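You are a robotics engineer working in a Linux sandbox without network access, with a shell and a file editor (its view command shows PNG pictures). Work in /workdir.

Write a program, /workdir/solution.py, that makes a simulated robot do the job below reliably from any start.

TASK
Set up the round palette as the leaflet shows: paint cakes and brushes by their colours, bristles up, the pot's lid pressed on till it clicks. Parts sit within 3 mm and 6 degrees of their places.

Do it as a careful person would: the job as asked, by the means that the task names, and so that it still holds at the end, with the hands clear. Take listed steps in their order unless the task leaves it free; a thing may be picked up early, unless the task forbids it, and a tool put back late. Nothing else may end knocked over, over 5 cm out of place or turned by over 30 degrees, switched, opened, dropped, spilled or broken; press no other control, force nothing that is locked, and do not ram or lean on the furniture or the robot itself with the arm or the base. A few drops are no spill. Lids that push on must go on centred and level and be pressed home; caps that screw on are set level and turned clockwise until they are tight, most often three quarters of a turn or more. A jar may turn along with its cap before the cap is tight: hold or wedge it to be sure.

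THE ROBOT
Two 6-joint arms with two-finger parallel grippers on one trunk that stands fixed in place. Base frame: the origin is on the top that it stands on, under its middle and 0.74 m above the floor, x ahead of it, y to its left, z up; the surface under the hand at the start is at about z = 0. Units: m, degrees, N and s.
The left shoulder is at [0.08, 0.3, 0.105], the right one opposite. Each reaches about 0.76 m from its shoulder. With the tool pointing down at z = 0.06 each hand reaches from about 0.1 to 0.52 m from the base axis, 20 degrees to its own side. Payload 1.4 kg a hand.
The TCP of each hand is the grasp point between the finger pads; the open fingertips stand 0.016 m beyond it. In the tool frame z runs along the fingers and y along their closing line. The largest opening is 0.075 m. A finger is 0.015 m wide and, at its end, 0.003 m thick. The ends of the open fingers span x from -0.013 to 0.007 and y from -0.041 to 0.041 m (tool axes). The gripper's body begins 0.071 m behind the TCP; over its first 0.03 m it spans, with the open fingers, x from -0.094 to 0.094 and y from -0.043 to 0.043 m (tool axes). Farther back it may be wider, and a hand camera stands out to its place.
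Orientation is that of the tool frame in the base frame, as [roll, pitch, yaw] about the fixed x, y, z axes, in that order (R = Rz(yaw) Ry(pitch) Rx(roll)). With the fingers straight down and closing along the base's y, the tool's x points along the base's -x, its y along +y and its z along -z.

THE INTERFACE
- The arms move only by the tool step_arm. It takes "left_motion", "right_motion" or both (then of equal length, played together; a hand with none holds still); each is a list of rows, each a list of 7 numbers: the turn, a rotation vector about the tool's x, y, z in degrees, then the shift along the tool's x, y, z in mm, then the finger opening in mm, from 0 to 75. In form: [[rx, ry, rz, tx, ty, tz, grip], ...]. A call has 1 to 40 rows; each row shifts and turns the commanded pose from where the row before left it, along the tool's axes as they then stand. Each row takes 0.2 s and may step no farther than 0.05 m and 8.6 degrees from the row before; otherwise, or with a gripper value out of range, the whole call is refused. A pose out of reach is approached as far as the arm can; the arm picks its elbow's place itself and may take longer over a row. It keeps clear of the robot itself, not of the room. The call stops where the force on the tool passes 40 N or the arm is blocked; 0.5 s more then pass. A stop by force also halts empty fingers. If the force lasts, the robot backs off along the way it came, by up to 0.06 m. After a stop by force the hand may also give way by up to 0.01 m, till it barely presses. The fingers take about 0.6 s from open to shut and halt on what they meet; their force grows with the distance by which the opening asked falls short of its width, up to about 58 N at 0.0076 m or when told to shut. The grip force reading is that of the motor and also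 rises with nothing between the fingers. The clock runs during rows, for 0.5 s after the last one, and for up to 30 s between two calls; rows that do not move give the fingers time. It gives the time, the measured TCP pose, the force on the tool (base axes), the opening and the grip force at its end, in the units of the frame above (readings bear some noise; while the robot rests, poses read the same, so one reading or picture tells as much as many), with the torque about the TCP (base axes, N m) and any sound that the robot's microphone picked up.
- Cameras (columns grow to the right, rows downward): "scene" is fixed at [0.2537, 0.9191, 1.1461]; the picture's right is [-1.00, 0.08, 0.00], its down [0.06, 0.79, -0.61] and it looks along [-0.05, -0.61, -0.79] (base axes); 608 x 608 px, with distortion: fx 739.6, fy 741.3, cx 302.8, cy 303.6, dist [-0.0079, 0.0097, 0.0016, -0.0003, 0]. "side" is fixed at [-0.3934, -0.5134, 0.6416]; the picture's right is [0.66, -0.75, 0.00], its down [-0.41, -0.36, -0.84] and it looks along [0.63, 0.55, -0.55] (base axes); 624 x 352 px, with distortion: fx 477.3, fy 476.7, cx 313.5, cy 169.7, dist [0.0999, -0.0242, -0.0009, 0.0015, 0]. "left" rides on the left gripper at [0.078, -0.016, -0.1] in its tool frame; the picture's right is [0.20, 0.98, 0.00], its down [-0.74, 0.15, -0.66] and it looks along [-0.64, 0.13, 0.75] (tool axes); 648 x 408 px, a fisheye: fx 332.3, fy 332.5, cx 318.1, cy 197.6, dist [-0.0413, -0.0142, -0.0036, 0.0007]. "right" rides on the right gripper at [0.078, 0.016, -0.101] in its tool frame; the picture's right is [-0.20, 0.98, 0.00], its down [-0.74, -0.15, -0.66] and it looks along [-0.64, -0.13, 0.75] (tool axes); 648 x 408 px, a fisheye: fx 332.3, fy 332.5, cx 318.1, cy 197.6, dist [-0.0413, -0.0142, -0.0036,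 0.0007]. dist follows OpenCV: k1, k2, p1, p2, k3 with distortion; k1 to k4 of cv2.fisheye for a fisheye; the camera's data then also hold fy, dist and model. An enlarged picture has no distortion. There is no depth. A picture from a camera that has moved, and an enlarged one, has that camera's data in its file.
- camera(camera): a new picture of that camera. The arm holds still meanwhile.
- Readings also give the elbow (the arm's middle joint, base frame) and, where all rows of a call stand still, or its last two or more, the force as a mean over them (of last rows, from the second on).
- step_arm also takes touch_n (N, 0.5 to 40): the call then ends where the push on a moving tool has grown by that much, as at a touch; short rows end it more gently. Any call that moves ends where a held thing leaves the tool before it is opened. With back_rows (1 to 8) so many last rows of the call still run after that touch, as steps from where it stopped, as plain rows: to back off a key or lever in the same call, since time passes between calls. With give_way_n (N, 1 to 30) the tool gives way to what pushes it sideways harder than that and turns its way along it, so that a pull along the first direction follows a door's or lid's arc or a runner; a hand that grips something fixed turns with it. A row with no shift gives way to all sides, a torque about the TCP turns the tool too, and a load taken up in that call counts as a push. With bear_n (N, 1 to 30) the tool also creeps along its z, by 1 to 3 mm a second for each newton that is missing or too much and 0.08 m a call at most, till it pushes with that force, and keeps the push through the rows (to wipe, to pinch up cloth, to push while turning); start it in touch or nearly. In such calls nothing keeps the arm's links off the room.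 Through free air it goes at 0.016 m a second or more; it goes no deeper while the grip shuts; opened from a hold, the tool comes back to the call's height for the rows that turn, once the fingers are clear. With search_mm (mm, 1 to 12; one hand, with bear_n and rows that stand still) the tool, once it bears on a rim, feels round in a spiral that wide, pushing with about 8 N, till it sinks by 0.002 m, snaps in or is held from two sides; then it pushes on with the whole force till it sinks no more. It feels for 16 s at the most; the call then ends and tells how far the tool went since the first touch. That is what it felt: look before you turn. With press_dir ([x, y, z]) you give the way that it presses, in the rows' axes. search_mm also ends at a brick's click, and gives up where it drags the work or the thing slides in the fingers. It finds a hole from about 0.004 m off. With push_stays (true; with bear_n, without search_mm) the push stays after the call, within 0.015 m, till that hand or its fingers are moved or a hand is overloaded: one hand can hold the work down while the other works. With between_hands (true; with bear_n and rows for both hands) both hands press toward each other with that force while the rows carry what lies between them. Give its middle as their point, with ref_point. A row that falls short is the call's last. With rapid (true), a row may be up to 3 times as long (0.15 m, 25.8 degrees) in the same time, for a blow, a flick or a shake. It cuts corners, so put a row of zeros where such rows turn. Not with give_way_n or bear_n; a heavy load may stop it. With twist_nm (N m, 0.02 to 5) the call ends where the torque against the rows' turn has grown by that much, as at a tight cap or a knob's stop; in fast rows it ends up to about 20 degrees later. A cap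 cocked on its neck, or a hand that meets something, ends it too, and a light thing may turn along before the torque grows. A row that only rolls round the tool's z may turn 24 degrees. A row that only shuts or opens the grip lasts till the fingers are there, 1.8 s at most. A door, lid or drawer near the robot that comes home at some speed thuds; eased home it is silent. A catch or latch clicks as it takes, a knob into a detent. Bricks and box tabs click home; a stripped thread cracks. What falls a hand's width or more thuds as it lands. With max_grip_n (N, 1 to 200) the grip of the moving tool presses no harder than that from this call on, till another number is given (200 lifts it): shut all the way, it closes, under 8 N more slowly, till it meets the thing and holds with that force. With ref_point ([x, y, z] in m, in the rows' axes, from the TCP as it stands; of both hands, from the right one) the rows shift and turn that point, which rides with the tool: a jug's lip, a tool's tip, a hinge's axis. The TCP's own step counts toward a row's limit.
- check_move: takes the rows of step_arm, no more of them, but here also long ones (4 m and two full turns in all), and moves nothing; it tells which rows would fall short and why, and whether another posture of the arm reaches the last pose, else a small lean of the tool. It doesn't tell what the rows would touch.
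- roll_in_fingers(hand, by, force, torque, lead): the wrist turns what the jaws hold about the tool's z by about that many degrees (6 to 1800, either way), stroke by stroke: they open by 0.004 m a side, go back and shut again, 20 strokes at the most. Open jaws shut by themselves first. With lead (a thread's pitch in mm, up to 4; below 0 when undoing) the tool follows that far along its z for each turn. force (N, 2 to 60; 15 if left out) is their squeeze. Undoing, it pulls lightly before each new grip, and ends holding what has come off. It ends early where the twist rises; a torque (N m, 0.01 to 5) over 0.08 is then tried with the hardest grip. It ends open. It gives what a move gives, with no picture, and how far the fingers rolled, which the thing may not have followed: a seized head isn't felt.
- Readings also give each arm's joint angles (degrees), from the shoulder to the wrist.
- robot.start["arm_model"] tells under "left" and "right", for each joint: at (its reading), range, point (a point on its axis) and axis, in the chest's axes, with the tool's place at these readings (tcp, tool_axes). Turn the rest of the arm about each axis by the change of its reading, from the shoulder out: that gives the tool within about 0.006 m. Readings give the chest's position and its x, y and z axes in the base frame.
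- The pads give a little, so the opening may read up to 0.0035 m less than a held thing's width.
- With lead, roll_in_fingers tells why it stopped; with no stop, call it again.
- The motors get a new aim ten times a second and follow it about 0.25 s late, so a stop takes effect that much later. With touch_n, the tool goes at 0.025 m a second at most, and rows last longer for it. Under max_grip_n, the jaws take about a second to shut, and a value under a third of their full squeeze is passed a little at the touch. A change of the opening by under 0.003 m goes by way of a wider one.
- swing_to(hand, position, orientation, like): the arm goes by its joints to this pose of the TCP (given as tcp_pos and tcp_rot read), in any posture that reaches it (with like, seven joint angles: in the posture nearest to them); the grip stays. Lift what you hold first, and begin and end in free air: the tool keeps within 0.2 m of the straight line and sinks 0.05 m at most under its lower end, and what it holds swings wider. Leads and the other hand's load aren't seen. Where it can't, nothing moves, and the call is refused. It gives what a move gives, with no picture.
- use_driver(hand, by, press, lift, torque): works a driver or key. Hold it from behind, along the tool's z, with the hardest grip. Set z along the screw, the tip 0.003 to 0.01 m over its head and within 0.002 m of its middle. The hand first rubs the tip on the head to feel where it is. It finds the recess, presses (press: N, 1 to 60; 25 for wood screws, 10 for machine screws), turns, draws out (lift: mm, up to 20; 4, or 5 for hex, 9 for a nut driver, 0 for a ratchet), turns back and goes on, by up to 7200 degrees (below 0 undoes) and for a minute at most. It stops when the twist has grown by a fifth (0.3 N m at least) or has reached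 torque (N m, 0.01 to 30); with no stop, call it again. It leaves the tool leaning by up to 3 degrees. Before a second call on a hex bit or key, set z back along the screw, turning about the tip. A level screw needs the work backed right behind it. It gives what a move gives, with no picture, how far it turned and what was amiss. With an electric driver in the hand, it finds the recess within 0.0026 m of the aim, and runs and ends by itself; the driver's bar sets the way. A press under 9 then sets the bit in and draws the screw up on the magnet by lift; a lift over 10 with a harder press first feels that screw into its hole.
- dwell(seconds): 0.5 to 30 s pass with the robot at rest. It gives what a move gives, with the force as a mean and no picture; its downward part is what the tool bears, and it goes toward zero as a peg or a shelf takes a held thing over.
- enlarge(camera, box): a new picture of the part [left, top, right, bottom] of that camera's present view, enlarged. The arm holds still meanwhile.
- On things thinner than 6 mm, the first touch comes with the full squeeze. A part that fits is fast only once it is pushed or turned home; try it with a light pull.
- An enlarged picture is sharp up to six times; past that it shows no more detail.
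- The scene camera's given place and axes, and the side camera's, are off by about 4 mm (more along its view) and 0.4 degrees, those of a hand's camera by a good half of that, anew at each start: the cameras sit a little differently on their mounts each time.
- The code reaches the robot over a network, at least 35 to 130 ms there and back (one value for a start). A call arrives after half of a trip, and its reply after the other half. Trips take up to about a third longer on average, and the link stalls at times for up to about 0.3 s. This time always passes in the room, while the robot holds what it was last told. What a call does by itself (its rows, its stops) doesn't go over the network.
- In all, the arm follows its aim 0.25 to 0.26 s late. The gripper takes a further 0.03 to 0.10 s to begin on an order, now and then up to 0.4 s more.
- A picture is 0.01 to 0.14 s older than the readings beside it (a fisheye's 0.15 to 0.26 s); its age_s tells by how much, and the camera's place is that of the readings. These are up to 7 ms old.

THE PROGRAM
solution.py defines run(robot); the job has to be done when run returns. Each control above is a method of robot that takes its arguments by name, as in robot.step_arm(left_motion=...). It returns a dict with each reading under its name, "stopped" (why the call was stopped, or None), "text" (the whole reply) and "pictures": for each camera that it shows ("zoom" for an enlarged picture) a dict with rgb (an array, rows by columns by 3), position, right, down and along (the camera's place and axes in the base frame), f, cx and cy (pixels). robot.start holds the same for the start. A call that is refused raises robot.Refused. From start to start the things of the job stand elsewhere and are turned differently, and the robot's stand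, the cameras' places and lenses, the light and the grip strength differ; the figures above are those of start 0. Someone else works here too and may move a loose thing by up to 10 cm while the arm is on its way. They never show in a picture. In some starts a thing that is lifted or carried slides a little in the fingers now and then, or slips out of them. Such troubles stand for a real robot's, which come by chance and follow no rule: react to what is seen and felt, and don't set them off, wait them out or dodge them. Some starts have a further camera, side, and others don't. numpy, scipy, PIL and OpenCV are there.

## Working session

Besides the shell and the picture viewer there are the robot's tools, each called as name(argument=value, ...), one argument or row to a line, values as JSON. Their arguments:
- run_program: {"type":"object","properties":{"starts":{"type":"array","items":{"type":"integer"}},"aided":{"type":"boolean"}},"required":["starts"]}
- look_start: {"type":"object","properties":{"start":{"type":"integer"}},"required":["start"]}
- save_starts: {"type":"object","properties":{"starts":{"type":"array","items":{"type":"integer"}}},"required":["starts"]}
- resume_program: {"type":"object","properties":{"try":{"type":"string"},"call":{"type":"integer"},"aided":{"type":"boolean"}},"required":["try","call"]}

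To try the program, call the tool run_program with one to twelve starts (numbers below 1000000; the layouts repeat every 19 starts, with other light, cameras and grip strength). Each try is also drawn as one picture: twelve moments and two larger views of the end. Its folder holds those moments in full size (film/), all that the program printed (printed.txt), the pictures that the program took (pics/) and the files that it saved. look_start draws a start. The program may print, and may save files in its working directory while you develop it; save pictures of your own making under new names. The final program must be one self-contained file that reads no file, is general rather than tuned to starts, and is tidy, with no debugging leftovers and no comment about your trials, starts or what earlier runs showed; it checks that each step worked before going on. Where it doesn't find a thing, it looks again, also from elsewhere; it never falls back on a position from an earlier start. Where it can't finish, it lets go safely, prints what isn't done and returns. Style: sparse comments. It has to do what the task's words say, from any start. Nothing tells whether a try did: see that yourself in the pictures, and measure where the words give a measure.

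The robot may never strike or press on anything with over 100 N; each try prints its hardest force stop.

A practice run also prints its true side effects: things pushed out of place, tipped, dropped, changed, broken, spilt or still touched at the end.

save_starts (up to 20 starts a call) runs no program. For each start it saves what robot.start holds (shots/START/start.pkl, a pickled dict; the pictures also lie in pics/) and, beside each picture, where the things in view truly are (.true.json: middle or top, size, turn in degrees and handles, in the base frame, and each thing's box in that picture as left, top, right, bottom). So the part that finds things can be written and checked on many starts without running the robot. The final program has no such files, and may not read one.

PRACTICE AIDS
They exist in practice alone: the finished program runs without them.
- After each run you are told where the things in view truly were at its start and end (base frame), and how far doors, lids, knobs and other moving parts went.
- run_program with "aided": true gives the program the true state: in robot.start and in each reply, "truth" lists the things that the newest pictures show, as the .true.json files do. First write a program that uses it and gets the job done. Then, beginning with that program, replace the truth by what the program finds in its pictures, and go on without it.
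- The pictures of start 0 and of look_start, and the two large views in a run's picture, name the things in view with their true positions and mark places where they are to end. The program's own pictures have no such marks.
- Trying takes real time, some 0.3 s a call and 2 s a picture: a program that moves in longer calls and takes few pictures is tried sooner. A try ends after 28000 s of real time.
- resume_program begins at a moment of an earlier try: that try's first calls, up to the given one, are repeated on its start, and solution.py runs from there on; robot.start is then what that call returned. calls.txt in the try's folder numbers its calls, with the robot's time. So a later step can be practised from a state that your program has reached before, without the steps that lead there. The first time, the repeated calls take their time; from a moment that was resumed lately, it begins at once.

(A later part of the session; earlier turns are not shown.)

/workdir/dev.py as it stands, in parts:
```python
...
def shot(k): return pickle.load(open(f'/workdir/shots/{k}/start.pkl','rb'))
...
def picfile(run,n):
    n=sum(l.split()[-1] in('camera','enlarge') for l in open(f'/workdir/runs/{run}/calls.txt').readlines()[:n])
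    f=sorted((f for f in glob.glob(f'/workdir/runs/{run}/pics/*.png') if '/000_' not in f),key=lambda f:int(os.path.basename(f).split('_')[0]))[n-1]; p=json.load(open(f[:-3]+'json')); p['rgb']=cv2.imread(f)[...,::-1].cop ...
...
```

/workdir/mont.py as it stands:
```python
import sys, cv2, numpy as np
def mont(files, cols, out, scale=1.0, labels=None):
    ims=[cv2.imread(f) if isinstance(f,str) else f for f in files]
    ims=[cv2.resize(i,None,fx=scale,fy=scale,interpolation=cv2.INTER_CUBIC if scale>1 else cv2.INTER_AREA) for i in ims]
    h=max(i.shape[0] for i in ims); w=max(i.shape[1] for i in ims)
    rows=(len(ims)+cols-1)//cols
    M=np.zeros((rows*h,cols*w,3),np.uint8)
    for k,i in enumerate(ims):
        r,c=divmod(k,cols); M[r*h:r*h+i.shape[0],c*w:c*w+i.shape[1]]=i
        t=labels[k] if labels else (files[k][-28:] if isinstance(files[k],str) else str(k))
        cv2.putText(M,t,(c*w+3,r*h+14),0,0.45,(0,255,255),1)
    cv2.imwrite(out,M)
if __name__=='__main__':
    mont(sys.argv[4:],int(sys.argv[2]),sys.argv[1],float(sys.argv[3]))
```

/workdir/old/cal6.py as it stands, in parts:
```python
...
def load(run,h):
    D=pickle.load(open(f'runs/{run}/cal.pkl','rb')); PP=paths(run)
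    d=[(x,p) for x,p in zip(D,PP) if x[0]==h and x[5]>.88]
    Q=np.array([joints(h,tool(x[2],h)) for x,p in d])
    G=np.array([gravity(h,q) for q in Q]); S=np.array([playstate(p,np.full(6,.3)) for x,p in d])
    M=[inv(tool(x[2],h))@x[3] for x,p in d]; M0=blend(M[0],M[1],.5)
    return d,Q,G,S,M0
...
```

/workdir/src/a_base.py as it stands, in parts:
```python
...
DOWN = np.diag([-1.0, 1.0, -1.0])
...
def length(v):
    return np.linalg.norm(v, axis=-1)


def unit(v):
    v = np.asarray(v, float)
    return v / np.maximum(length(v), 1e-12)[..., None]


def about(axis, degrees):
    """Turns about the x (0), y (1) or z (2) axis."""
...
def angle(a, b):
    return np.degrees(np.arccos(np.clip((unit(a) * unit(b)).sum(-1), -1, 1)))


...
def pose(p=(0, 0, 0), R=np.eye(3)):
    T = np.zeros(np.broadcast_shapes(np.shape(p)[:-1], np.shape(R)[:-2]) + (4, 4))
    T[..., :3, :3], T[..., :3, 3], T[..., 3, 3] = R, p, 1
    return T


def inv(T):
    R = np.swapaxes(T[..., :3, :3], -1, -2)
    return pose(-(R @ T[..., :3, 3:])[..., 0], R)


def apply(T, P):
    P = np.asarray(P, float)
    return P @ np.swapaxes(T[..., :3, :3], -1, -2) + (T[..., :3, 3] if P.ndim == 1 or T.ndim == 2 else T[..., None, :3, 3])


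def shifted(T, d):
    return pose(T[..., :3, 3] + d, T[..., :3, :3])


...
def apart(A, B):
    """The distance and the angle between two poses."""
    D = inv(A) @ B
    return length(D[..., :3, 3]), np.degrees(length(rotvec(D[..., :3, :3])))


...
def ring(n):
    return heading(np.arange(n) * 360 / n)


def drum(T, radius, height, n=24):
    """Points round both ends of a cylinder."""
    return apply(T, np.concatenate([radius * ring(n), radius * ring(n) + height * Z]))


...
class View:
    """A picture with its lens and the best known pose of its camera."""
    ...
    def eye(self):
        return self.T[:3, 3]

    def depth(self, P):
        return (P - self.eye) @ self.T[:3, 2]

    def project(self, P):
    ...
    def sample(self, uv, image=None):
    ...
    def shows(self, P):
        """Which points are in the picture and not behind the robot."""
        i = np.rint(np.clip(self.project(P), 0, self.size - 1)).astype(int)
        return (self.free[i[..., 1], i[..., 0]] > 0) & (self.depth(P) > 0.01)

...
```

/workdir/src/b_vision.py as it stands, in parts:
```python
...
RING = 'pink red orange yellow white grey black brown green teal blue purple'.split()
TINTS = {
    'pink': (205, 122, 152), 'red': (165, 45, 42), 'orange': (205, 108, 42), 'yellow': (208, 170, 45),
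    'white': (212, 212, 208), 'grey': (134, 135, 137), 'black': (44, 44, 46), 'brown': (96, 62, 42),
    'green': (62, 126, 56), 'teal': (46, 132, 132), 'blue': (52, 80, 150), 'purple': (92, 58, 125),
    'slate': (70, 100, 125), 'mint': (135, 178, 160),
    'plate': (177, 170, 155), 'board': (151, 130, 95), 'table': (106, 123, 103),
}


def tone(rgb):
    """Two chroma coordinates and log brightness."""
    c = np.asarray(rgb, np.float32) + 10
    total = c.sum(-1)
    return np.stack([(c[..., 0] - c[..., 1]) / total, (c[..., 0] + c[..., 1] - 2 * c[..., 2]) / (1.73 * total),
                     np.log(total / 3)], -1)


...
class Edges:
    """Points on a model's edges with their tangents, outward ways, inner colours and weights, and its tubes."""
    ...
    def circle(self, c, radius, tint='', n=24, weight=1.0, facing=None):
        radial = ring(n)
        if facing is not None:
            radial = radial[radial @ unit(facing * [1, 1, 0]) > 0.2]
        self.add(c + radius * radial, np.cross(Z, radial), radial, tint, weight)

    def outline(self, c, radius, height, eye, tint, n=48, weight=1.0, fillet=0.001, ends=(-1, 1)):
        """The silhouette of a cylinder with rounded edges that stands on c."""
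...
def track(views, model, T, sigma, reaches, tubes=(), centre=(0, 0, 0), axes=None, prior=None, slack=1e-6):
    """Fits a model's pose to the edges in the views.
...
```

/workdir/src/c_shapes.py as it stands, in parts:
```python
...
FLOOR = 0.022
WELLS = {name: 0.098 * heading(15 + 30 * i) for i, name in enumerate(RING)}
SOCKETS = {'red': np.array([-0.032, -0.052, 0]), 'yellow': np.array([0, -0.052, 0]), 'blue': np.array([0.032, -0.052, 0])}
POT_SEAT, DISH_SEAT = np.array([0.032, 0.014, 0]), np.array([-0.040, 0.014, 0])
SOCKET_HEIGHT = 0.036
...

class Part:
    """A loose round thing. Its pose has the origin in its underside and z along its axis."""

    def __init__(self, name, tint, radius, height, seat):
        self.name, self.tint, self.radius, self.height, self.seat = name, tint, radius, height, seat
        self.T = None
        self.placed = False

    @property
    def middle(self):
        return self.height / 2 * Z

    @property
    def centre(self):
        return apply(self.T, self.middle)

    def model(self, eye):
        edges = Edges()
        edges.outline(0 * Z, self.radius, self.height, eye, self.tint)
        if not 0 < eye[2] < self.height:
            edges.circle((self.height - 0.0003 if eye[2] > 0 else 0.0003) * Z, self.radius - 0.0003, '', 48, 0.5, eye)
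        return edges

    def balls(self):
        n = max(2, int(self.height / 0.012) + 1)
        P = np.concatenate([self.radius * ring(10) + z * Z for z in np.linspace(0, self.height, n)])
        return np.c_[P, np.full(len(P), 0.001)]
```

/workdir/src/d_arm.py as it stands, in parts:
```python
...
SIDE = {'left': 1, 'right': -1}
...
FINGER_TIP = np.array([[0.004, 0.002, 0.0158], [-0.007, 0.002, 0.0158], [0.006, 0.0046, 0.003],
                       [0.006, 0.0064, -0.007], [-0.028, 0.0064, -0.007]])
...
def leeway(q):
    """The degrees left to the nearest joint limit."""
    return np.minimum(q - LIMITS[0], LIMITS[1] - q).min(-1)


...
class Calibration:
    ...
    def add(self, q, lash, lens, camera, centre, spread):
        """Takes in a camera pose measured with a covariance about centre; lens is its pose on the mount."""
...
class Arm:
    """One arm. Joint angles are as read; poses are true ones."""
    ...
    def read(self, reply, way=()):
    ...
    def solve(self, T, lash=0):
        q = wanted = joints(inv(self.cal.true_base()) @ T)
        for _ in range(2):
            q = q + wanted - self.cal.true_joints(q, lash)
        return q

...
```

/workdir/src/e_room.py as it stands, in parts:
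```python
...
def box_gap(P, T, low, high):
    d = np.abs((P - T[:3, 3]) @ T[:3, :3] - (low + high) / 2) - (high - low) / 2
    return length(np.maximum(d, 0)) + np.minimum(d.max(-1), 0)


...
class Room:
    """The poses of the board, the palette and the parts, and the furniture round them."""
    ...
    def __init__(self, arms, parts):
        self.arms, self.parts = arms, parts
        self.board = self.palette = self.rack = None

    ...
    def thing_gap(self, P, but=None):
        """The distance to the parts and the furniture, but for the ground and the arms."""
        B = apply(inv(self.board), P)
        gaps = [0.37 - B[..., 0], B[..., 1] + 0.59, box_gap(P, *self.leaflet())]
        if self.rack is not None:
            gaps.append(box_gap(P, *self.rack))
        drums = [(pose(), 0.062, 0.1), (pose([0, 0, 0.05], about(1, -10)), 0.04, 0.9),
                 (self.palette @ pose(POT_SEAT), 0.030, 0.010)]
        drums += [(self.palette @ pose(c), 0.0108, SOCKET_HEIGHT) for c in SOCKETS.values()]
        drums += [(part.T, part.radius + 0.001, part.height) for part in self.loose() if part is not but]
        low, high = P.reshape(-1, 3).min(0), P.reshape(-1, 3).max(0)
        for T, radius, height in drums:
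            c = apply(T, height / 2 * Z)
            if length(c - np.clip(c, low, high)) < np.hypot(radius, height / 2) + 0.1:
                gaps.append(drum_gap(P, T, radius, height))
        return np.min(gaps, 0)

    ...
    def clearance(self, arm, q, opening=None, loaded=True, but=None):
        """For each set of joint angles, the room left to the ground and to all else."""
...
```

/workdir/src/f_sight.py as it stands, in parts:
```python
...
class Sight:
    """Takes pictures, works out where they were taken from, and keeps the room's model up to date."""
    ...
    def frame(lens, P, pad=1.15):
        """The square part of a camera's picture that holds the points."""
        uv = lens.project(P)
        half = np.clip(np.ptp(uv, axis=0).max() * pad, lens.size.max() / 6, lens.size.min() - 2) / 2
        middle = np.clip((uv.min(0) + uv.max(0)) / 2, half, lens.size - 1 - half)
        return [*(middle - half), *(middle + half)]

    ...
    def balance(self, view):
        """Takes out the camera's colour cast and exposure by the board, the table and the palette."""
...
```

View /workdir/v/a.png

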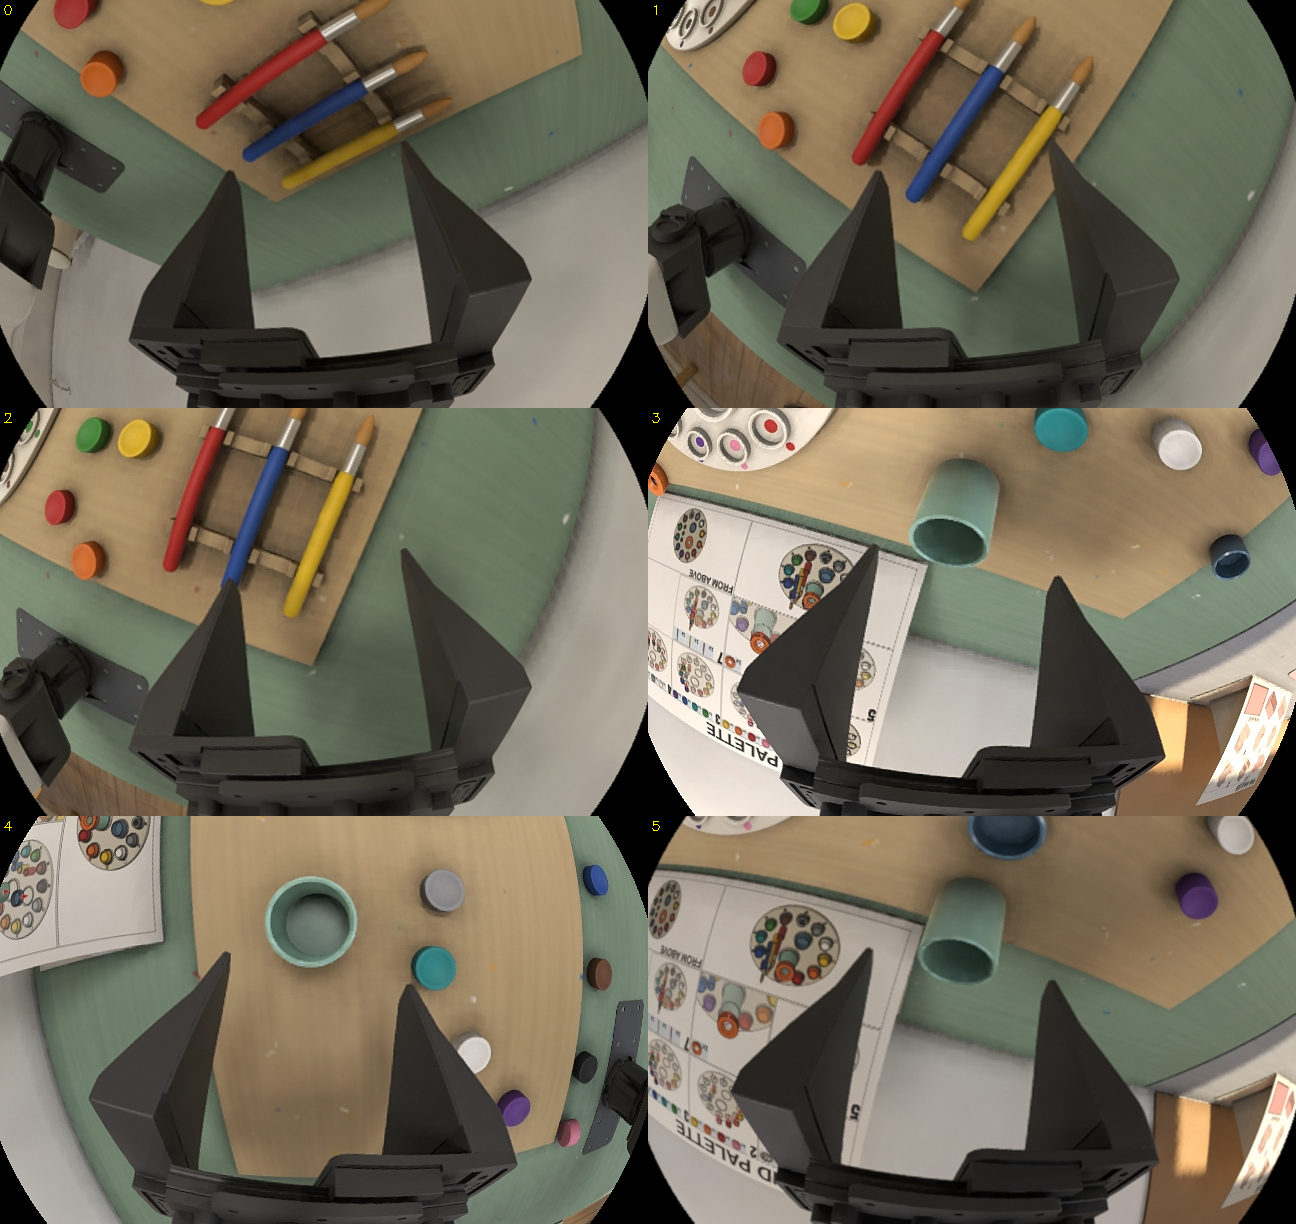

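```bash
cd /workdir && python3 - <<'E'
s=open('src/c_shapes.py').read()
i=s.index('class Part:')
s=s[:i]+'''class Part:
    """A loose round thing. Its pose has the origin in its underside and z along its axis.

    It belongs at seat on the palette, where it sinks by depth. Its top has a hollow of radius bore.
    """
    slim = False

    def __init__(self, name, tint, radius, height, bore, seat, depth):
        self.name, self.tint, self.radius, self.height, self.bore = name, tint, radius, height, bore
        self.seat, self.depth = pose(seat), depth
        self.painted = height
        self.T = None
        self.placed = False

    @property
    def middle(self):
        return self.painted / 2 * Z

    @property
    def centre(self):
        return apply(self.T, self.middle)

    def posed(self, centre, axis):
        """The pose with this centre and axis, and x as far up as can be."""
        axis = unit(axis)
        y = unit(np.cross(axis, Z if abs(axis[2]) < 0.9999 else X))
        return pose(centre - self.painted / 2 * axis, np.stack([np.cross(y, axis), y, axis], 1))

    def drop(self, axis):
        """How far the centre lies above the lowest point."""
        return self.painted / 2 * abs(axis[2]) + self.radius * length(axis[:2])

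    def hull(self, T=None, margin=0.0):
        return drum((self.T if T is None else T) @ pose(-margin * Z), self.radius + margin, self.height + 2 * margin)

    def skin(self, eye):
        """Points of its own colour that face the eye."""
        side = ring(16)[ring(16) @ unit(eye - self.middle) > 0.35]
        P = [self.radius * side + t * self.painted * Z for t in (0.3, 0.55, 0.8)]
        if not self.slim and not 0 < eye[2] < self.height:
            P += [r * self.radius * ring(16) + (eye[2] > 0) * self.height * Z for r in (0.6, 0.75, 0.9)]
        return np.concatenate(P)

    def model(self, eye):
        edges = Edges()
        edges.outline(0 * Z, self.radius, self.height, eye, self.tint)
        if not 0 < eye[2] < self.height:
            edges.circle((self.height - 0.0003 if eye[2] > 0 else 0.0003) * Z, self.radius - 0.0003, '', 48, 0.4, eye)
        return edges

    def hollow(self, eye):
        edges = Edges()
        edges.circle(self.height * Z, self.bore, '', 48, float(eye[2] > self.height))
        return edges

    def balls(self):
        n = max(2, int(self.height / 0.012) + 1)
        P = np.concatenate([self.radius * ring(10) + z * Z for z in np.linspace(0, self.height, n)])
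        return np.c_[P, np.full(len(P), 0.001)]


class Vessel(Part):
    """A glossy open thing, known best by its rim."""

    def model(self, eye):
        edges = Edges()
        edges.outline(0 * Z, self.radius, self.height, eye, self.tint, 64, 0.6)
        if eye[2] > self.height:
            edges.circle((self.height - 0.0003) * Z, self.radius - 0.0003, '', 64, 0.6, eye)
            edges.circle((self.height - 0.0003) * Z, self.bore + 0.0003, '', 64, 0.6)
        return edges


class Brush(Part):
    slim = True
    RAILS = (0.031, 0.100)

    def __init__(self, tint):
        super().__init__(tint + ' brush', tint, 0.006, 0.150, 0.0, SOCKETS[tint], SOCKET_HEIGHT)
        self.painted = 0.105

    def model(self, eye):
        edges = Edges()
        edges.outline(0 * Z, self.radius, 0.099, eye, self.tint, 16, 1.0, 0.0025, (-1,))
        edges.outline(0.107 * Z, 0.0049, 0.02, eye, '', 16, 0.3, 0.0, ())
        radial = ring(24)[ring(24) @ unit(eye * [1, 1, 0]) > 0.5]
        edges.add(0.0052 * radial + self.painted * Z, np.cross(Z, radial), Z, self.tint, 1.0)
        return edges

    def balls(self):
        z = np.linspace(self.radius, self.height - self.radius, 24)
        return np.c_[np.outer(z, Z), np.full(len(z), self.radius)]


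def kit():
    """The parts, step by step as the leaflet has them."""
    def cakes(names):
        return [Part(name + ' cake', name, 0.015, 0.016, 0.0125, WELLS[name], 0.006) for name in names.split()]
    return [cakes('pink red orange yellow'), cakes('green teal blue purple'), cakes('white grey black brown'),
            [Vessel('dish', 'slate', 0.021, 0.018, 0.018, DISH_SEAT, 0.005),
             Vessel('pot', 'mint', 0.025, 0.056, 0.022, POT_SEAT, 0.010)],
            [Part('lid', 'orange', 0.028, 0.013, 0.011, POT_SEAT + 0.046 * Z, 0.010)],
            [Brush(tint) for tint in ('blue', 'yellow', 'red')]]
'''
open('src/c_shapes.py','w').write(s)
E
cat > off.py <<'E'
from dev import *
NAMES=[n+' cake' for n in 'yellow orange red pink purple blue teal green brown black grey white'.split()]+['blue brush','yellow brush','red brush','pot']
class Stub:
    def __init__(s,start): s.start=start
def load007(k):
    run=f'007_start{k}'
    out,pal,board=pickle.load(open(f'runs/{run}/out.pkl','rb'))
    start=shot(k); robot=Stub(start)
    parts=sum(kit(),[])
    room=Room([Arm(robot,h) for h in('right','left')],parts); room.palette=pal; room.board=board
    sight=Sight(robot,room)
    views=[]
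    for t,hand,T,free,n in out:
        v=View(picfile(run,n)); v.T=T; v.free=free; sight.balance(v); v.n=n; v.t=t; v.hand=hand; views.append(v)
    truth=json.load(open(glob.glob(f'shots/{k}/pics/*scene*.true.json')[0]))['things']
    return room,sight,views,dict(zip(NAMES,truth))
E
cat > /tmp/t3.py <<'E'
import sys; sys.path.insert(0,'/workdir')
from off import *
res={}
for k in (4,9):
    room,sight,views,truth=load007(k)
    for p in room.parts:
        if p.name not in truth: continue
        t=truth[p.name]; c=np.array(t['centre'])
        if t['tilt'] and not p.slim: continue
        if p.slim: T=p.posed(c-.0225*X,X)
        else: T=p.posed(c,Z)
        vs=[v for v in views if v.model and v.shows(p.hull(T)).all() and length(v.eye-c)<.35]
        if not vs: continue
        f=track(vs,p.model,T,[.01,.01,.01,5,5,5],(12,8,5,3,2),centre=p.middle,slack=.0007)
        cols=[np.median(v.sample(v.project(apply(f.T,p.skin(apply(inv(f.T),v.eye))))),0) for v in vs]
        tn=tone(np.array(cols))
        print(k,p.name,len(vs),'share %.2f'%f.share,(apply(f.T,p.middle)-apply(T,p.middle))*1e3,'tilt %.1f'%angle(f.T[:3,2],T[:3,2]),np.median(cols,0).round(),'sd',tn.std(0),'l',tn[:,2].min().round(2),tn[:,2].max().round(2))
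E
python3 /tmp/t3.py
```

```text
4 red cake 8 share 0.97 [ 3.462 -3.254 -1.846] tilt 0.8 [158.  55.  50.] sd [0.015 0.012 0.105] l 4.32 4.67
4 orange cake 9 share 0.92 [ 3.511 -3.696 -2.243] tilt 1.1 [190. 101.  39.] sd [0.013 0.017 0.179] l 4.31 4.86
4 yellow cake 9 share 0.85 [ 4.013 -3.367 -2.184] tilt 1.2 [176. 144.  39.] sd [0.007 0.018 0.156] l 4.61 5.04
4 green cake 8 share 0.92 [ 3.943 -3.486 -1.769] tilt 0.9 [ 64. 117.  53.] sd [0.008 0.007 0.14 ] l 4.09 4.61
4 teal cake 8 share 0.96 [ 3.747 -2.336 -3.094] tilt 1.3 [ 36. 100.  97.] sd [0.011 0.007 0.179] l 4.24 4.65
4 blue cake 4 share 0.95 [ 3.126 -3.152 -2.551] tilt 0.1 [ 53.  76. 129.] sd [0.008 0.011 0.058] l 4.52 4.67
4 purple cake 5 share 0.95 [ 2.818 -1.765 -2.641] tilt 0.6 [68. 46. 82.] sd [0.004 0.016 0.112] l 4.28 4.58
4 white cake 5 share 0.77 [ 3.261 -2.057 -3.658] tilt 1.2 [154. 150. 140.] sd [0.001 0.002 0.117] l 5.04 5.34
4 grey cake 6 share 0.84 [ 3.959 -2.844 -3.36 ] tilt 1.1 [126. 126. 123.] sd [0.001 0.002 0.18 ] l 4.47 4.95
4 black cake 3 share 0.89 [ 2.459 -2.329 -2.496] tilt 1.1 [47. 47. 46.] sd [0.001 0.002 0.035] l 3.98 4.06
4 brown cake 5 share 0.96 [ 2.696 -2.46  -2.566] tilt 0.4 [94. 66. 50.] sd [0.003 0.006 0.025] l 4.36 4.43
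4 pot 5 share 0.72 [ 4.032 -2.783 -1.995] tilt 0.4 [65. 81. 69.] sd [0.014 0.007 0.085] l 4.38 4.6
4 blue brush 4 share 0.85 [ 2.962 -4.196 -2.844] tilt 0.7 [41. 57. 99.] sd [0.005 0.009 0.114] l 4.18 4.45
4 yellow brush 5 share 0.77 [ 3.414 -4.641 -3.21 ] tilt 0.7 [183. 151.  38.] sd [0.007 0.011 0.129] l 4.59 4.91
4 red brush 1 share 0.90 [ 3.243 -5.599 -4.895] tilt 1.0 [137.  44.  38.] sd [0. 0. 0.] l 4.42 4.42
9 pink cake 8 share 0.84 [ 4.797  4.209 -2.092] tilt 0.9 [161. 103. 114.] sd [0.009 0.005 0.073] l 4.81 5.03
9 yellow cake 8 share 0.83 [ 6.101  2.246 -2.416] tilt 1.7 [182. 152.  43.] sd [0.006 0.016 0.181] l 4.59 5.13
9 green cake 6 share 0.89 [ 5.724  2.437 -2.476] tilt 0.9 [ 62. 116.  52.] sd [0.007 0.008 0.095] l 4.26 4.55
9 teal cake 12 share 0.95 [ 5.237  3.409 -2.65 ] tilt 1.1 [ 43. 113. 112.] sd [0.018 0.013 0.122] l 4.33 4.7
9 blue cake 13 share 0.96 [ 5.317  3.203 -2.134] tilt 0.6 [ 49.  71. 125.] sd [0.007 0.014 0.124] l 4.23 4.63
9 purple cake 10 share 0.94 [ 5.94   4.209 -2.425] tilt 0.4 [ 82.  53. 105.] sd [0.007 0.009 0.108] l 4.3 4.59
9 white cake 12 share 0.75 [ 5.201  3.774 -1.683] tilt 1.4 [195. 192. 182.] sd [0.003 0.003 0.088] l 5.06 5.39
9 grey cake 9 share 0.84 [ 5.17   3.179 -2.148] tilt 0.6 [118. 118. 116.] sd [0.002 0.002 0.115] l 4.52 4.91
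9 brown cake 10 share 0.91 [ 5.103  3.391 -1.794] tilt 0.8 [96. 68. 49.] sd [0.012 0.019 0.142] l 4.06 4.47
9 pot 4 share 0.56 [ 5.192  3.154 -0.799] tilt 0.9 [67. 86. 74.] sd [0.015 0.008 0.135] l 4.26 4.63
9 blue brush 3 share 0.89 [ 5.775  0.758 -3.586] tilt 0.1 [38. 55. 97.] sd [0.006 0.015 0.112] l 4.2 4.47
9 yellow brush 3 share 0.89 [ 5.546 -0.084 -3.989] tilt 0.4 [166. 134.  36.] sd [0.003 0.004 0.081] l 4.72 4.92
9 red brush 1 share 0.86 [ 5.582  4.571 -5.069] tilt 0.8 [96. 27. 23.] sd [0. 0. 0.] l 4.07 4.07
```

```bash
cd /workdir && python3 - <<'E'
s=open('src/b_vision.py').read()
a=s.index("TINTS = {"); b=s.index("}\n",a)+2
s=s[:a]+'''TINTS = {
    'pink': (175, 110, 126), 'red': (155, 50, 45), 'orange': (190, 101, 39), 'yellow': (180, 148, 41),
    'white': (195, 192, 183), 'grey': (124, 124, 122), 'black': (47, 47, 46), 'brown': (95, 66, 49),
    'green': (63, 117, 53), 'teal': (41, 112, 110), 'blue': (49, 72, 128), 'purple': (80, 52, 102),
    'slate': (58, 80, 98), 'mint': (108, 142, 122),
    'plate': (177, 170, 155), 'board': (151, 130, 95), 'table': (106, 123, 103),
}
'''+s[b:]
open('src/b_vision.py','w').write(s)

s=open('src/c_shapes.py').read()
s=s.replace('''    It belongs at seat on the palette, where it sinks by depth. Its top has a hollow of radius bore.
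    """
    slim = False

    def __init__(self, name, tint, radius, height, bore, seat, depth):
''','''    Its top has a hollow of radius bore. It belongs at seat on the palette, where it sinks by depth; the
    fingers hold it above the height hold.
    """
    slim = False

    def __init__(self, name, tint, radius, height, bore, seat, depth, hold):
''')
s=s.replace("self.seat, self.depth = pose(seat), depth","self.seat, self.depth, self.hold = pose(seat), depth, hold")
s=s.replace("SOCKETS[tint], SOCKET_HEIGHT)","SOCKETS[tint], SOCKET_HEIGHT, 0.055)")
s=s.replace("WELLS[name], 0.006)","WELLS[name], 0.006, 0.007)").replace("DISH_SEAT, 0.005)","DISH_SEAT, 0.005, 0.0065)").replace("POT_SEAT, 0.010)]","POT_SEAT, 0.010, 0.036)]").replace("0.046 * Z, 0.010)]","0.046 * Z, 0.010, 0.0025)]")
open('src/c_shapes.py','w').write(s)

s=open('src/e_room.py').read()
s=s.replace("self.board = self.palette = self.rack = None","self.board = self.palette = None\n        self.rails = []")
s=s.replace('''        if self.rack is not None:
            gaps.append(box_gap(P, *self.rack))
''','''        gaps += [box_gap(P, *rail) for rail in self.rails]
''')
open('src/e_room.py','w').write(s)
E
cat > src/f_plan.py <<'E'


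# Choosing how to move a part

class Plan:
    """An arm, the tool's poses at the pick and at the release, and whether the part is then in its seat."""

    def __init__(self, cost, arm, pick, put, final):
        self.cost, self.arm, self.pick, self.put, self.final = cost, arm, pick, put, final


def upward(T):
    """The way up that keeps a thing midway between the fingers."""
    y = T[..., :3, 1]
    return unit(Z - y * y[..., 2:])


class Planner:
    """Costs are in degrees of tilt or their like."""
    HOVER = 0.04
    DETOUR = 30
    YAWS = pose(R=about(2, np.arange(0, 360, 10)))

    def __init__(self, room):
        self.room = room
        self.spurned = []

    @staticmethod
    def opening(part, play=0.014):
        return 2 * part.radius + play

    @staticmethod
    def grasps(part, tilts, snug=True):
        """Tool poses in a part's frame. A snug one leaves the part's foot free for its seat."""
        R = about(1, tilts) @ DOWN
        pad = np.array([-0.0015, 0, 0.0113 if snug else 0.008])
        lowest = ((FINGER_TIP[:2] * [1, 0, 1] - pad) @ R[:, 2, :].T).min(0)
        return pose(np.outer(part.hold - lowest if snug else 0 * tilts + part.middle[2], Z) - R @ pad, R)

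    def strain(self, arm, T, opening, part, rise):
        """The cost of each tool pose by its room to move and to rise; infinite where it has none."""
        cost = np.full(T.shape[:-2], np.inf)
        q = arm.solve(T)
        keep = (leeway(q) > 2) & (T[..., 2, 2] < -0.3)
        if keep.any():
            T, q = T[keep], q[keep]
            ground, gap = self.room.clearance(arm, q, opening, False, part)
            free = leeway(q)
            for height in (rise / 2, rise):
                above = arm.solve(shifted(T, height * upward(T)))
                gap = np.minimum(gap, self.room.clearance(arm, above, opening, False, part)[1])
                free = np.minimum(free, leeway(above) + 3)
            value = 40 * np.exp(-np.maximum(gap, 0) / 0.005) + 20 * np.exp(-np.maximum(free, 0) / 6)
            for who, old in self.spurned:
                if who is arm:
                    shift, turn = apart(old, T)
                    value += 25 * (shift < 0.02) * np.exp(-(turn / 35) ** 2)
            cost[keep] = np.where((ground > 0.0003) & (gap > 0.001) & (free > 2), value, np.inf)
        return cost

    def best(self, arm, part, T, grasps, opening, rise):
        """For each grasp on the part at pose T, the cost and the tool's pose at the best turn about its axis."""
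        poses = T @ self.YAWS @ grasps[:, None]
        lean = np.degrees(np.arcsin(np.abs(poses[..., 2, 1]).clip(0, 1)))
        cost = np.full(lean.shape, np.inf)
        cost[lean < 40] = self.strain(arm, poses[lean < 40], opening, part, rise)
        cost += lean + 0.5 * angle(poses[..., :3, 2], -Z)
        i, k = np.arange(len(grasps)), cost.argmin(1)
        return cost[i, k], poses[i, k]

    def direct(self, arm, part, T):
        """The best plan that takes the part from pose T to its seat."""
        tilts = np.arange(-72, -47.0, 4) if part.slim else np.arange(-36, 31.0, 6)
        grasps = self.grasps(part, tilts)
        taking, picks = self.best(arm, part, T, grasps, self.opening(part), self.HOVER)
        keep = np.isfinite(taking)
        if not keep.any():
            return Plan(np.inf, arm, None, None, True)
        putting, puts = self.best(arm, part, self.room.palette @ part.seat, grasps[keep], self.opening(part, 0.008),
                                  part.depth + 0.02)
        cost = taking[keep] + putting + (-33 if part.slim else 0.5 * np.abs(tilts[keep]))
        k = cost.argmin()
        return Plan(cost[k], arm, picks[keep][k], puts[k], True)

    def plan(self, part):
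        plans = [self.direct(arm, part, part.T) for arm in self.room.arms]
        return min(plans, key=lambda plan: plan.cost)
E
cat > /tmp/t4.py <<'E'
import sys; sys.path.insert(0,'/workdir')
from off import *
def world(k):
    robot=Stub(shot(k)); parts=sum(kit(),[])
    room=Room([Arm(robot,h) for h in('right','left')],parts)
    room.palette=pose([.315,.008+OY[k],FLOOR]); room.board=pose([.333,.008+OY[k],.012])
    truth=json.load(open(glob.glob(f'shots/{k}/pics/*scene*.true.json')[0]))['things']
    tr=dict(zip(NAMES,truth))
    for p in parts:
        t=tr.get(p.name)
        if t is None or t['name'].split()[-1]!=p.name.split()[-1]: continue
        c=np.array(t['centre'])
        if p.slim: p.T=p.posed(c-.0225*X,X); continue
        ax=Z
        if t['tilt']:
            out=-X if c[0]<.2 else Y
            ax=unit(Z*np.cos(np.radians(t['tilt']))+out*np.sin(np.radians(t['tilt'])))
        p.T=p.posed(c,ax)
    for a in room.arms: a.q=room.TUCKED+np.eye(6)[0]*60*SIDE[a.hand]
    return room
if __name__=='__main__':
  for k in map(int,sys.argv[1:]):
    room=world(k); pl=Planner(room)
    for p in room.parts:
        if p.T is None: continue
        t=time.time(); P=pl.plan(p); t=time.time()-t
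        if np.isfinite(P.cost):
            print(k,'%-13s'%p.name,(p.centre*1e3).round(),'tilt %2d'%angle(p.T[:3,2],Z),P.arm.hand,'cost %3d'%P.cost,'pick tilt %2d put tilt %2d'%(angle(P.pick[:3,2],-Z),angle(P.put[:3,2],-Z)),P.arm.solve(P.pick).round(),P.arm.solve(P.put).round(),'%.1fs'%t)
        else: print(k,'%-13s'%p.name,(p.centre*1e3).round(),'tilt %2d'%angle(p.T[:3,2],Z),'NONE')
        p.T=room.palette@p.seat
E
python3 /tmp/t4.py 0 8 17
```

```text
0 pink cake     [164. 434.  16.] tilt 46 left cost  34 pick tilt 41 put tilt  5 [ 83. -30. 152.  52.  41.  81.] [ -29.   35.   77.   66.    6. -100.] 0.4s
0 red cake      [ 226. -178.   20.] tilt  0 left cost  29 pick tilt 17 put tilt 17 [-71.  48.  57.  57.  -0.  -1.] [-33.  22.  95.  50.  13.  46.] 0.6s
0 orange cake   [ 154. -194.    8.] tilt  0 right cost  21 pick tilt  5 put tilt  5 [ 34. -12. 140.  57.  -3.  34.] [  62.   47.   57.   73.    6. -108.] 0.5s
0 yellow cake   [ 300. -258.   20.] tilt  0 right cost   9 pick tilt  0 put tilt  0 [ 19.  -0. 126.  54.   0. -71.] [  65.   42.   64.   73.    0. -105.] 0.4s
0 green cake    [ 327. -158.   20.] tilt  0 right cost   7 pick tilt  0 put tilt  0 [ 20.   9. 115.  55.  -0.  90.] [ 35.  10. 112.  58.  -0.  95.] 0.5s
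0 teal cake     [294. 263.  20.] tilt  0 left cost  27 pick tilt 11 put tilt 11 [ -8.  -5. 128.  56. -12. -88.] [-54.  48.  54.  68.   7.  35.] 0.4s
0 blue cake     [244. 225.  20.] tilt  0 left cost  28 pick tilt 11 put tilt 11 [-22. -16. 138.  46.  -2. -12.] [-48.  50.  50.  68.   0.   2.] 0.4s
0 purple cake   [281. 480.   8.] tilt  0 left cost  15 pick tilt  0 put tilt  0 [ 48.   8. 120.  52.   0. -82.] [ -37.   44.   61.   75.    0. -107.] 0.3s
0 white cake    [274. 353.  20.] tilt  0 left cost   1 pick tilt  0 put tilt  0 [ 15.   2. 124.  54.   0.  -5.] [-59.   6. 117.  57.  -0.  91.] 0.5s
0 grey cake     [294. 214.  20.] tilt  0 left cost   1 pick tilt  0 put tilt  0 [-29.   3. 123.  54.  -0.  61.] [-65.  16. 105.  59.  -0.  55.] 0.6s
0 black cake    [132. 371.   8.] tilt  0 left cost  11 pick tilt  0 put tilt  0 [ 58. -29. 149.  59.   0. -32.] [-68.  27.  89.  64.  -0.  42.] 0.4s
0 brown cake    [161. 257.  14.] tilt 34 NONE
0 pot           [433. 260.  40.] tilt  0 left cost  10 pick tilt  0 put tilt  0 [   0.   21.   93.   66.    0. -100.] [-38.  27.  82.  70.   0. -98.] 0.3s
0 blue brush    [ 264. -352.   28.] tilt 90 right cost  23 pick tilt 17 put tilt 72 [-10.  18. 109.  71.   3.  -9.] [ 22.  -1. 142. -19. -54. -27.] 0.1s
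0 yellow brush  [ 264. -398.   28.] tilt 90 right cost  23 pick tilt 17 put tilt 72 [-18.  20. 106.  71.   5. -17.] [ 66.  -8. 148. -21.  52.  25.] 0.1s
0 red brush     [ 264. -306.   28.] tilt 90 right cost  22 pick tilt 17 put tilt 72 [ -1.  18. 110.  71.   0.  -1.] [ 73. -11. 149. -13.  58.  31.] 0.1s
8 pink cake     [186. 200.  20.] tilt  0 right cost  32 pick tilt 17 put tilt 17 [76. 51. 51. 60. -1. -4.] [ 21.  16. 103.  42.   4.  11.] 0.4s
8 red cake      [ 149. -319.    8.] tilt  0 NONE
8 orange cake   [ 162. -423.   15.] tilt 36 right cost  20 pick tilt 36 put tilt  0 [-76. -35. 153.  52. -35. -73.] [ 43.  18. 102.  60.   0. -87.] 0.5s
8 yellow cake   [ 307. -423.   20.] tilt  0 right cost   2 pick tilt  0 put tilt  0 [-35.   7. 117.  55.  -0.  65.] [ 37.  17. 103.  60.  -0.  37.] 0.4s
8 green cake    [ 284. -357.   20.] tilt  0 right cost   1 pick tilt  0 put tilt  0 [-20.   2. 123.  55.  -0.  30.] [ -7.  -6. 129.  57.  -0.  83.] 0.4s
8 teal cake     [251.  63.  20.] tilt  0 right cost   9 pick tilt  0 put tilt  0 [56. 31. 85. 64. -0. 96.] [ -6.   5. 118.  57.  -0.  84.] 0.6s
8 blue cake     [222.  15.  20.] tilt  0 right cost   3 pick tilt  0 put tilt  0 [ 70.  20. 101.  58.   0. -90.] [ 6. 23. 95. 62. -0.  6.] 0.6s
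8 purple cake   [264. 265.  15.] tilt 90 NONE
8 white cake    [316. 150.  20.] tilt  0 left cost  10 pick tilt  0 put tilt  0 [-22.   8. 117.  55.   0. -92.] [-72.  43.  63.  74.  -0.  98.] 0.6s
8 grey cake     [296.  -5.  20.] tilt  0 right cost   3 pick tilt  0 put tilt  0 [ 58.  25.  95.  60.   0. -92.] [ 43.  -2. 125.  57.   0. -17.] 0.8s
8 black cake    [128. 155.   8.] tilt  0 right cost  13 pick tilt  0 put tilt  0 [76. 43. 67. 69. -0. 96.] [ 38. -13. 134.  58.   0. -52.] 0.6s
8 brown cake    [126.  99.   8.] tilt  0 right cost  12 pick tilt  0 put tilt  0 [75. 31. 88. 61. -0. 95.] [  1. -12. 133.  58.  -0.  61.] 0.6s
8 pot           [407.  28.  40.] tilt  0 right cost  28 pick tilt 17 put tilt 17 [43. 39. 65. 58.  1.  3.] [ 22.   2. 114.  47.  -5. -17.] 0.3s
8 blue brush    [ 264. -552.   28.] tilt 90 right cost  34 pick tilt 20 put tilt 72 [-36.  30.  91.  68.  19. -33.] [-19. -22. 155.  -1. -63. -38.] 0.1s
8 yellow brush  [ 264. -598.   28.] tilt 90 right cost  36 pick tilt 20 put tilt 72 [-41.  36.  82.  69.  19. -38.] [-22. -31. 158.  10. -65. -44.] 0.1s
8 red brush     [ 264. -506.   28.] tilt 90 right cost  32 pick tilt 17 put tilt 72 [-34.  29.  92.  73.  10. -32.] [ 55. -42. 161.  23.  67.  49.] 0.1s
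17 pink cake     [162. 266.  15.] tilt 37 NONE
17 red cake      [ 142. -310.    8.] tilt  0 right cost  26 pick tilt  5 put tilt  5 [-25. -26. 149.  62.  -3.  25.] [ 49.  35.  78.  67.   6. -91.] 0.3s
17 orange cake   [ 229. -343.   20.] tilt  0 right cost   3 pick tilt  0 put tilt  0 [-15.  -9. 133.  55.  -0.   5.] [ 53.  31.  83.  66.   0. -97.] 0.4s
17 yellow cake   [ 295. -343.   20.] tilt  0 right cost   2 pick tilt  0 put tilt  0 [-20.  -1. 126.  54.  -0.  70.] [ 59.  25.  92.  63.   0. -91.] 0.3s
17 green cake    [ 297. -277.   20.] tilt  0 right cost   3 pick tilt  0 put tilt  0 [ -2.   2. 123.  54.  -0.  48.] [ 17.  -2. 125.  57.  -0.  97.] 0.4s
17 teal cake     [306. 154.  20.] tilt  0 right cost  37 pick tilt 17 put tilt 17 [62. 51. 50. 60.  0.  2.] [ 19.   6. 115.  52. -17. -70.] 0.3s
17 blue cake     [152.  67.   8.] tilt  0 right cost   4 pick tilt  0 put tilt  0 [69. 26. 96. 58. -0. 89.] [21. 28. 87. 64. -0. 21.] 0.5s
17 purple cake   [266. 359.  14.] tilt 34 left cost  34 pick tilt  3 put tilt 29 [ 30.  -3. 130.  54.   4. -60.] [-47.  47.  57.  49.  16.  29.] 0.2s
17 white cake    [297. 228.  20.] tilt  0 left cost   2 pick tilt  0 put tilt  0 [-12.   6. 119.  55.   0. -32.] [-67.  23.  95.  62.  -0.  93.] 0.4s
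17 grey cake     [296.  95.  20.] tilt  0 left cost   4 pick tilt  0 put tilt  0 [-49.  11. 113.  56.  -0.  91.] [-72.  31.  82.  66.  -0.  78.] 0.7s
17 black cake    [238. 242.  20.] tilt  0 left cost  11 pick tilt  0 put tilt  0 [-15.  -6. 131.  55.   0. -15.] [-74.  38.  72.  70.  -0. 106.] 0.4s
17 brown cake    [133. 181.   8.] tilt  0 right cost  35 pick tilt 17 put tilt 17 [ 80.  44.  65.  56. -11. -38.] [ 37. -15. 135.  41.   2.   7.] 0.6s
17 pot           [403. 164.  40.] tilt  0 left cost  28 pick tilt 17 put tilt 17 [-22.  14. 102.  46.  -1.  -2.] [-53.  38.  64.  59.  -1.  -3.] 0.3s
17 blue brush    [ 264. -452.   28.] tilt 90 right cost  25 pick tilt 17 put tilt 72 [-26.  24. 100.  72.   8. -25.] [  2. -12. 148.  -6. -62. -37.] 0.1s
17 yellow brush  [ 264. -498.   28.] tilt 90 right cost  30 pick tilt 17 put tilt 72 [-33.  28.  94.  73.  10. -31.] [  3. -21. 154.  -4. -61. -36.] 0.1s
17 red brush     [ 264. -406.   28.] tilt 90 right cost  25 pick tilt 17 put tilt 72 [-19.  21. 105.  71.   6. -18.] [ 69. -19. 149.  20.  69.  58.] 0.1s
```

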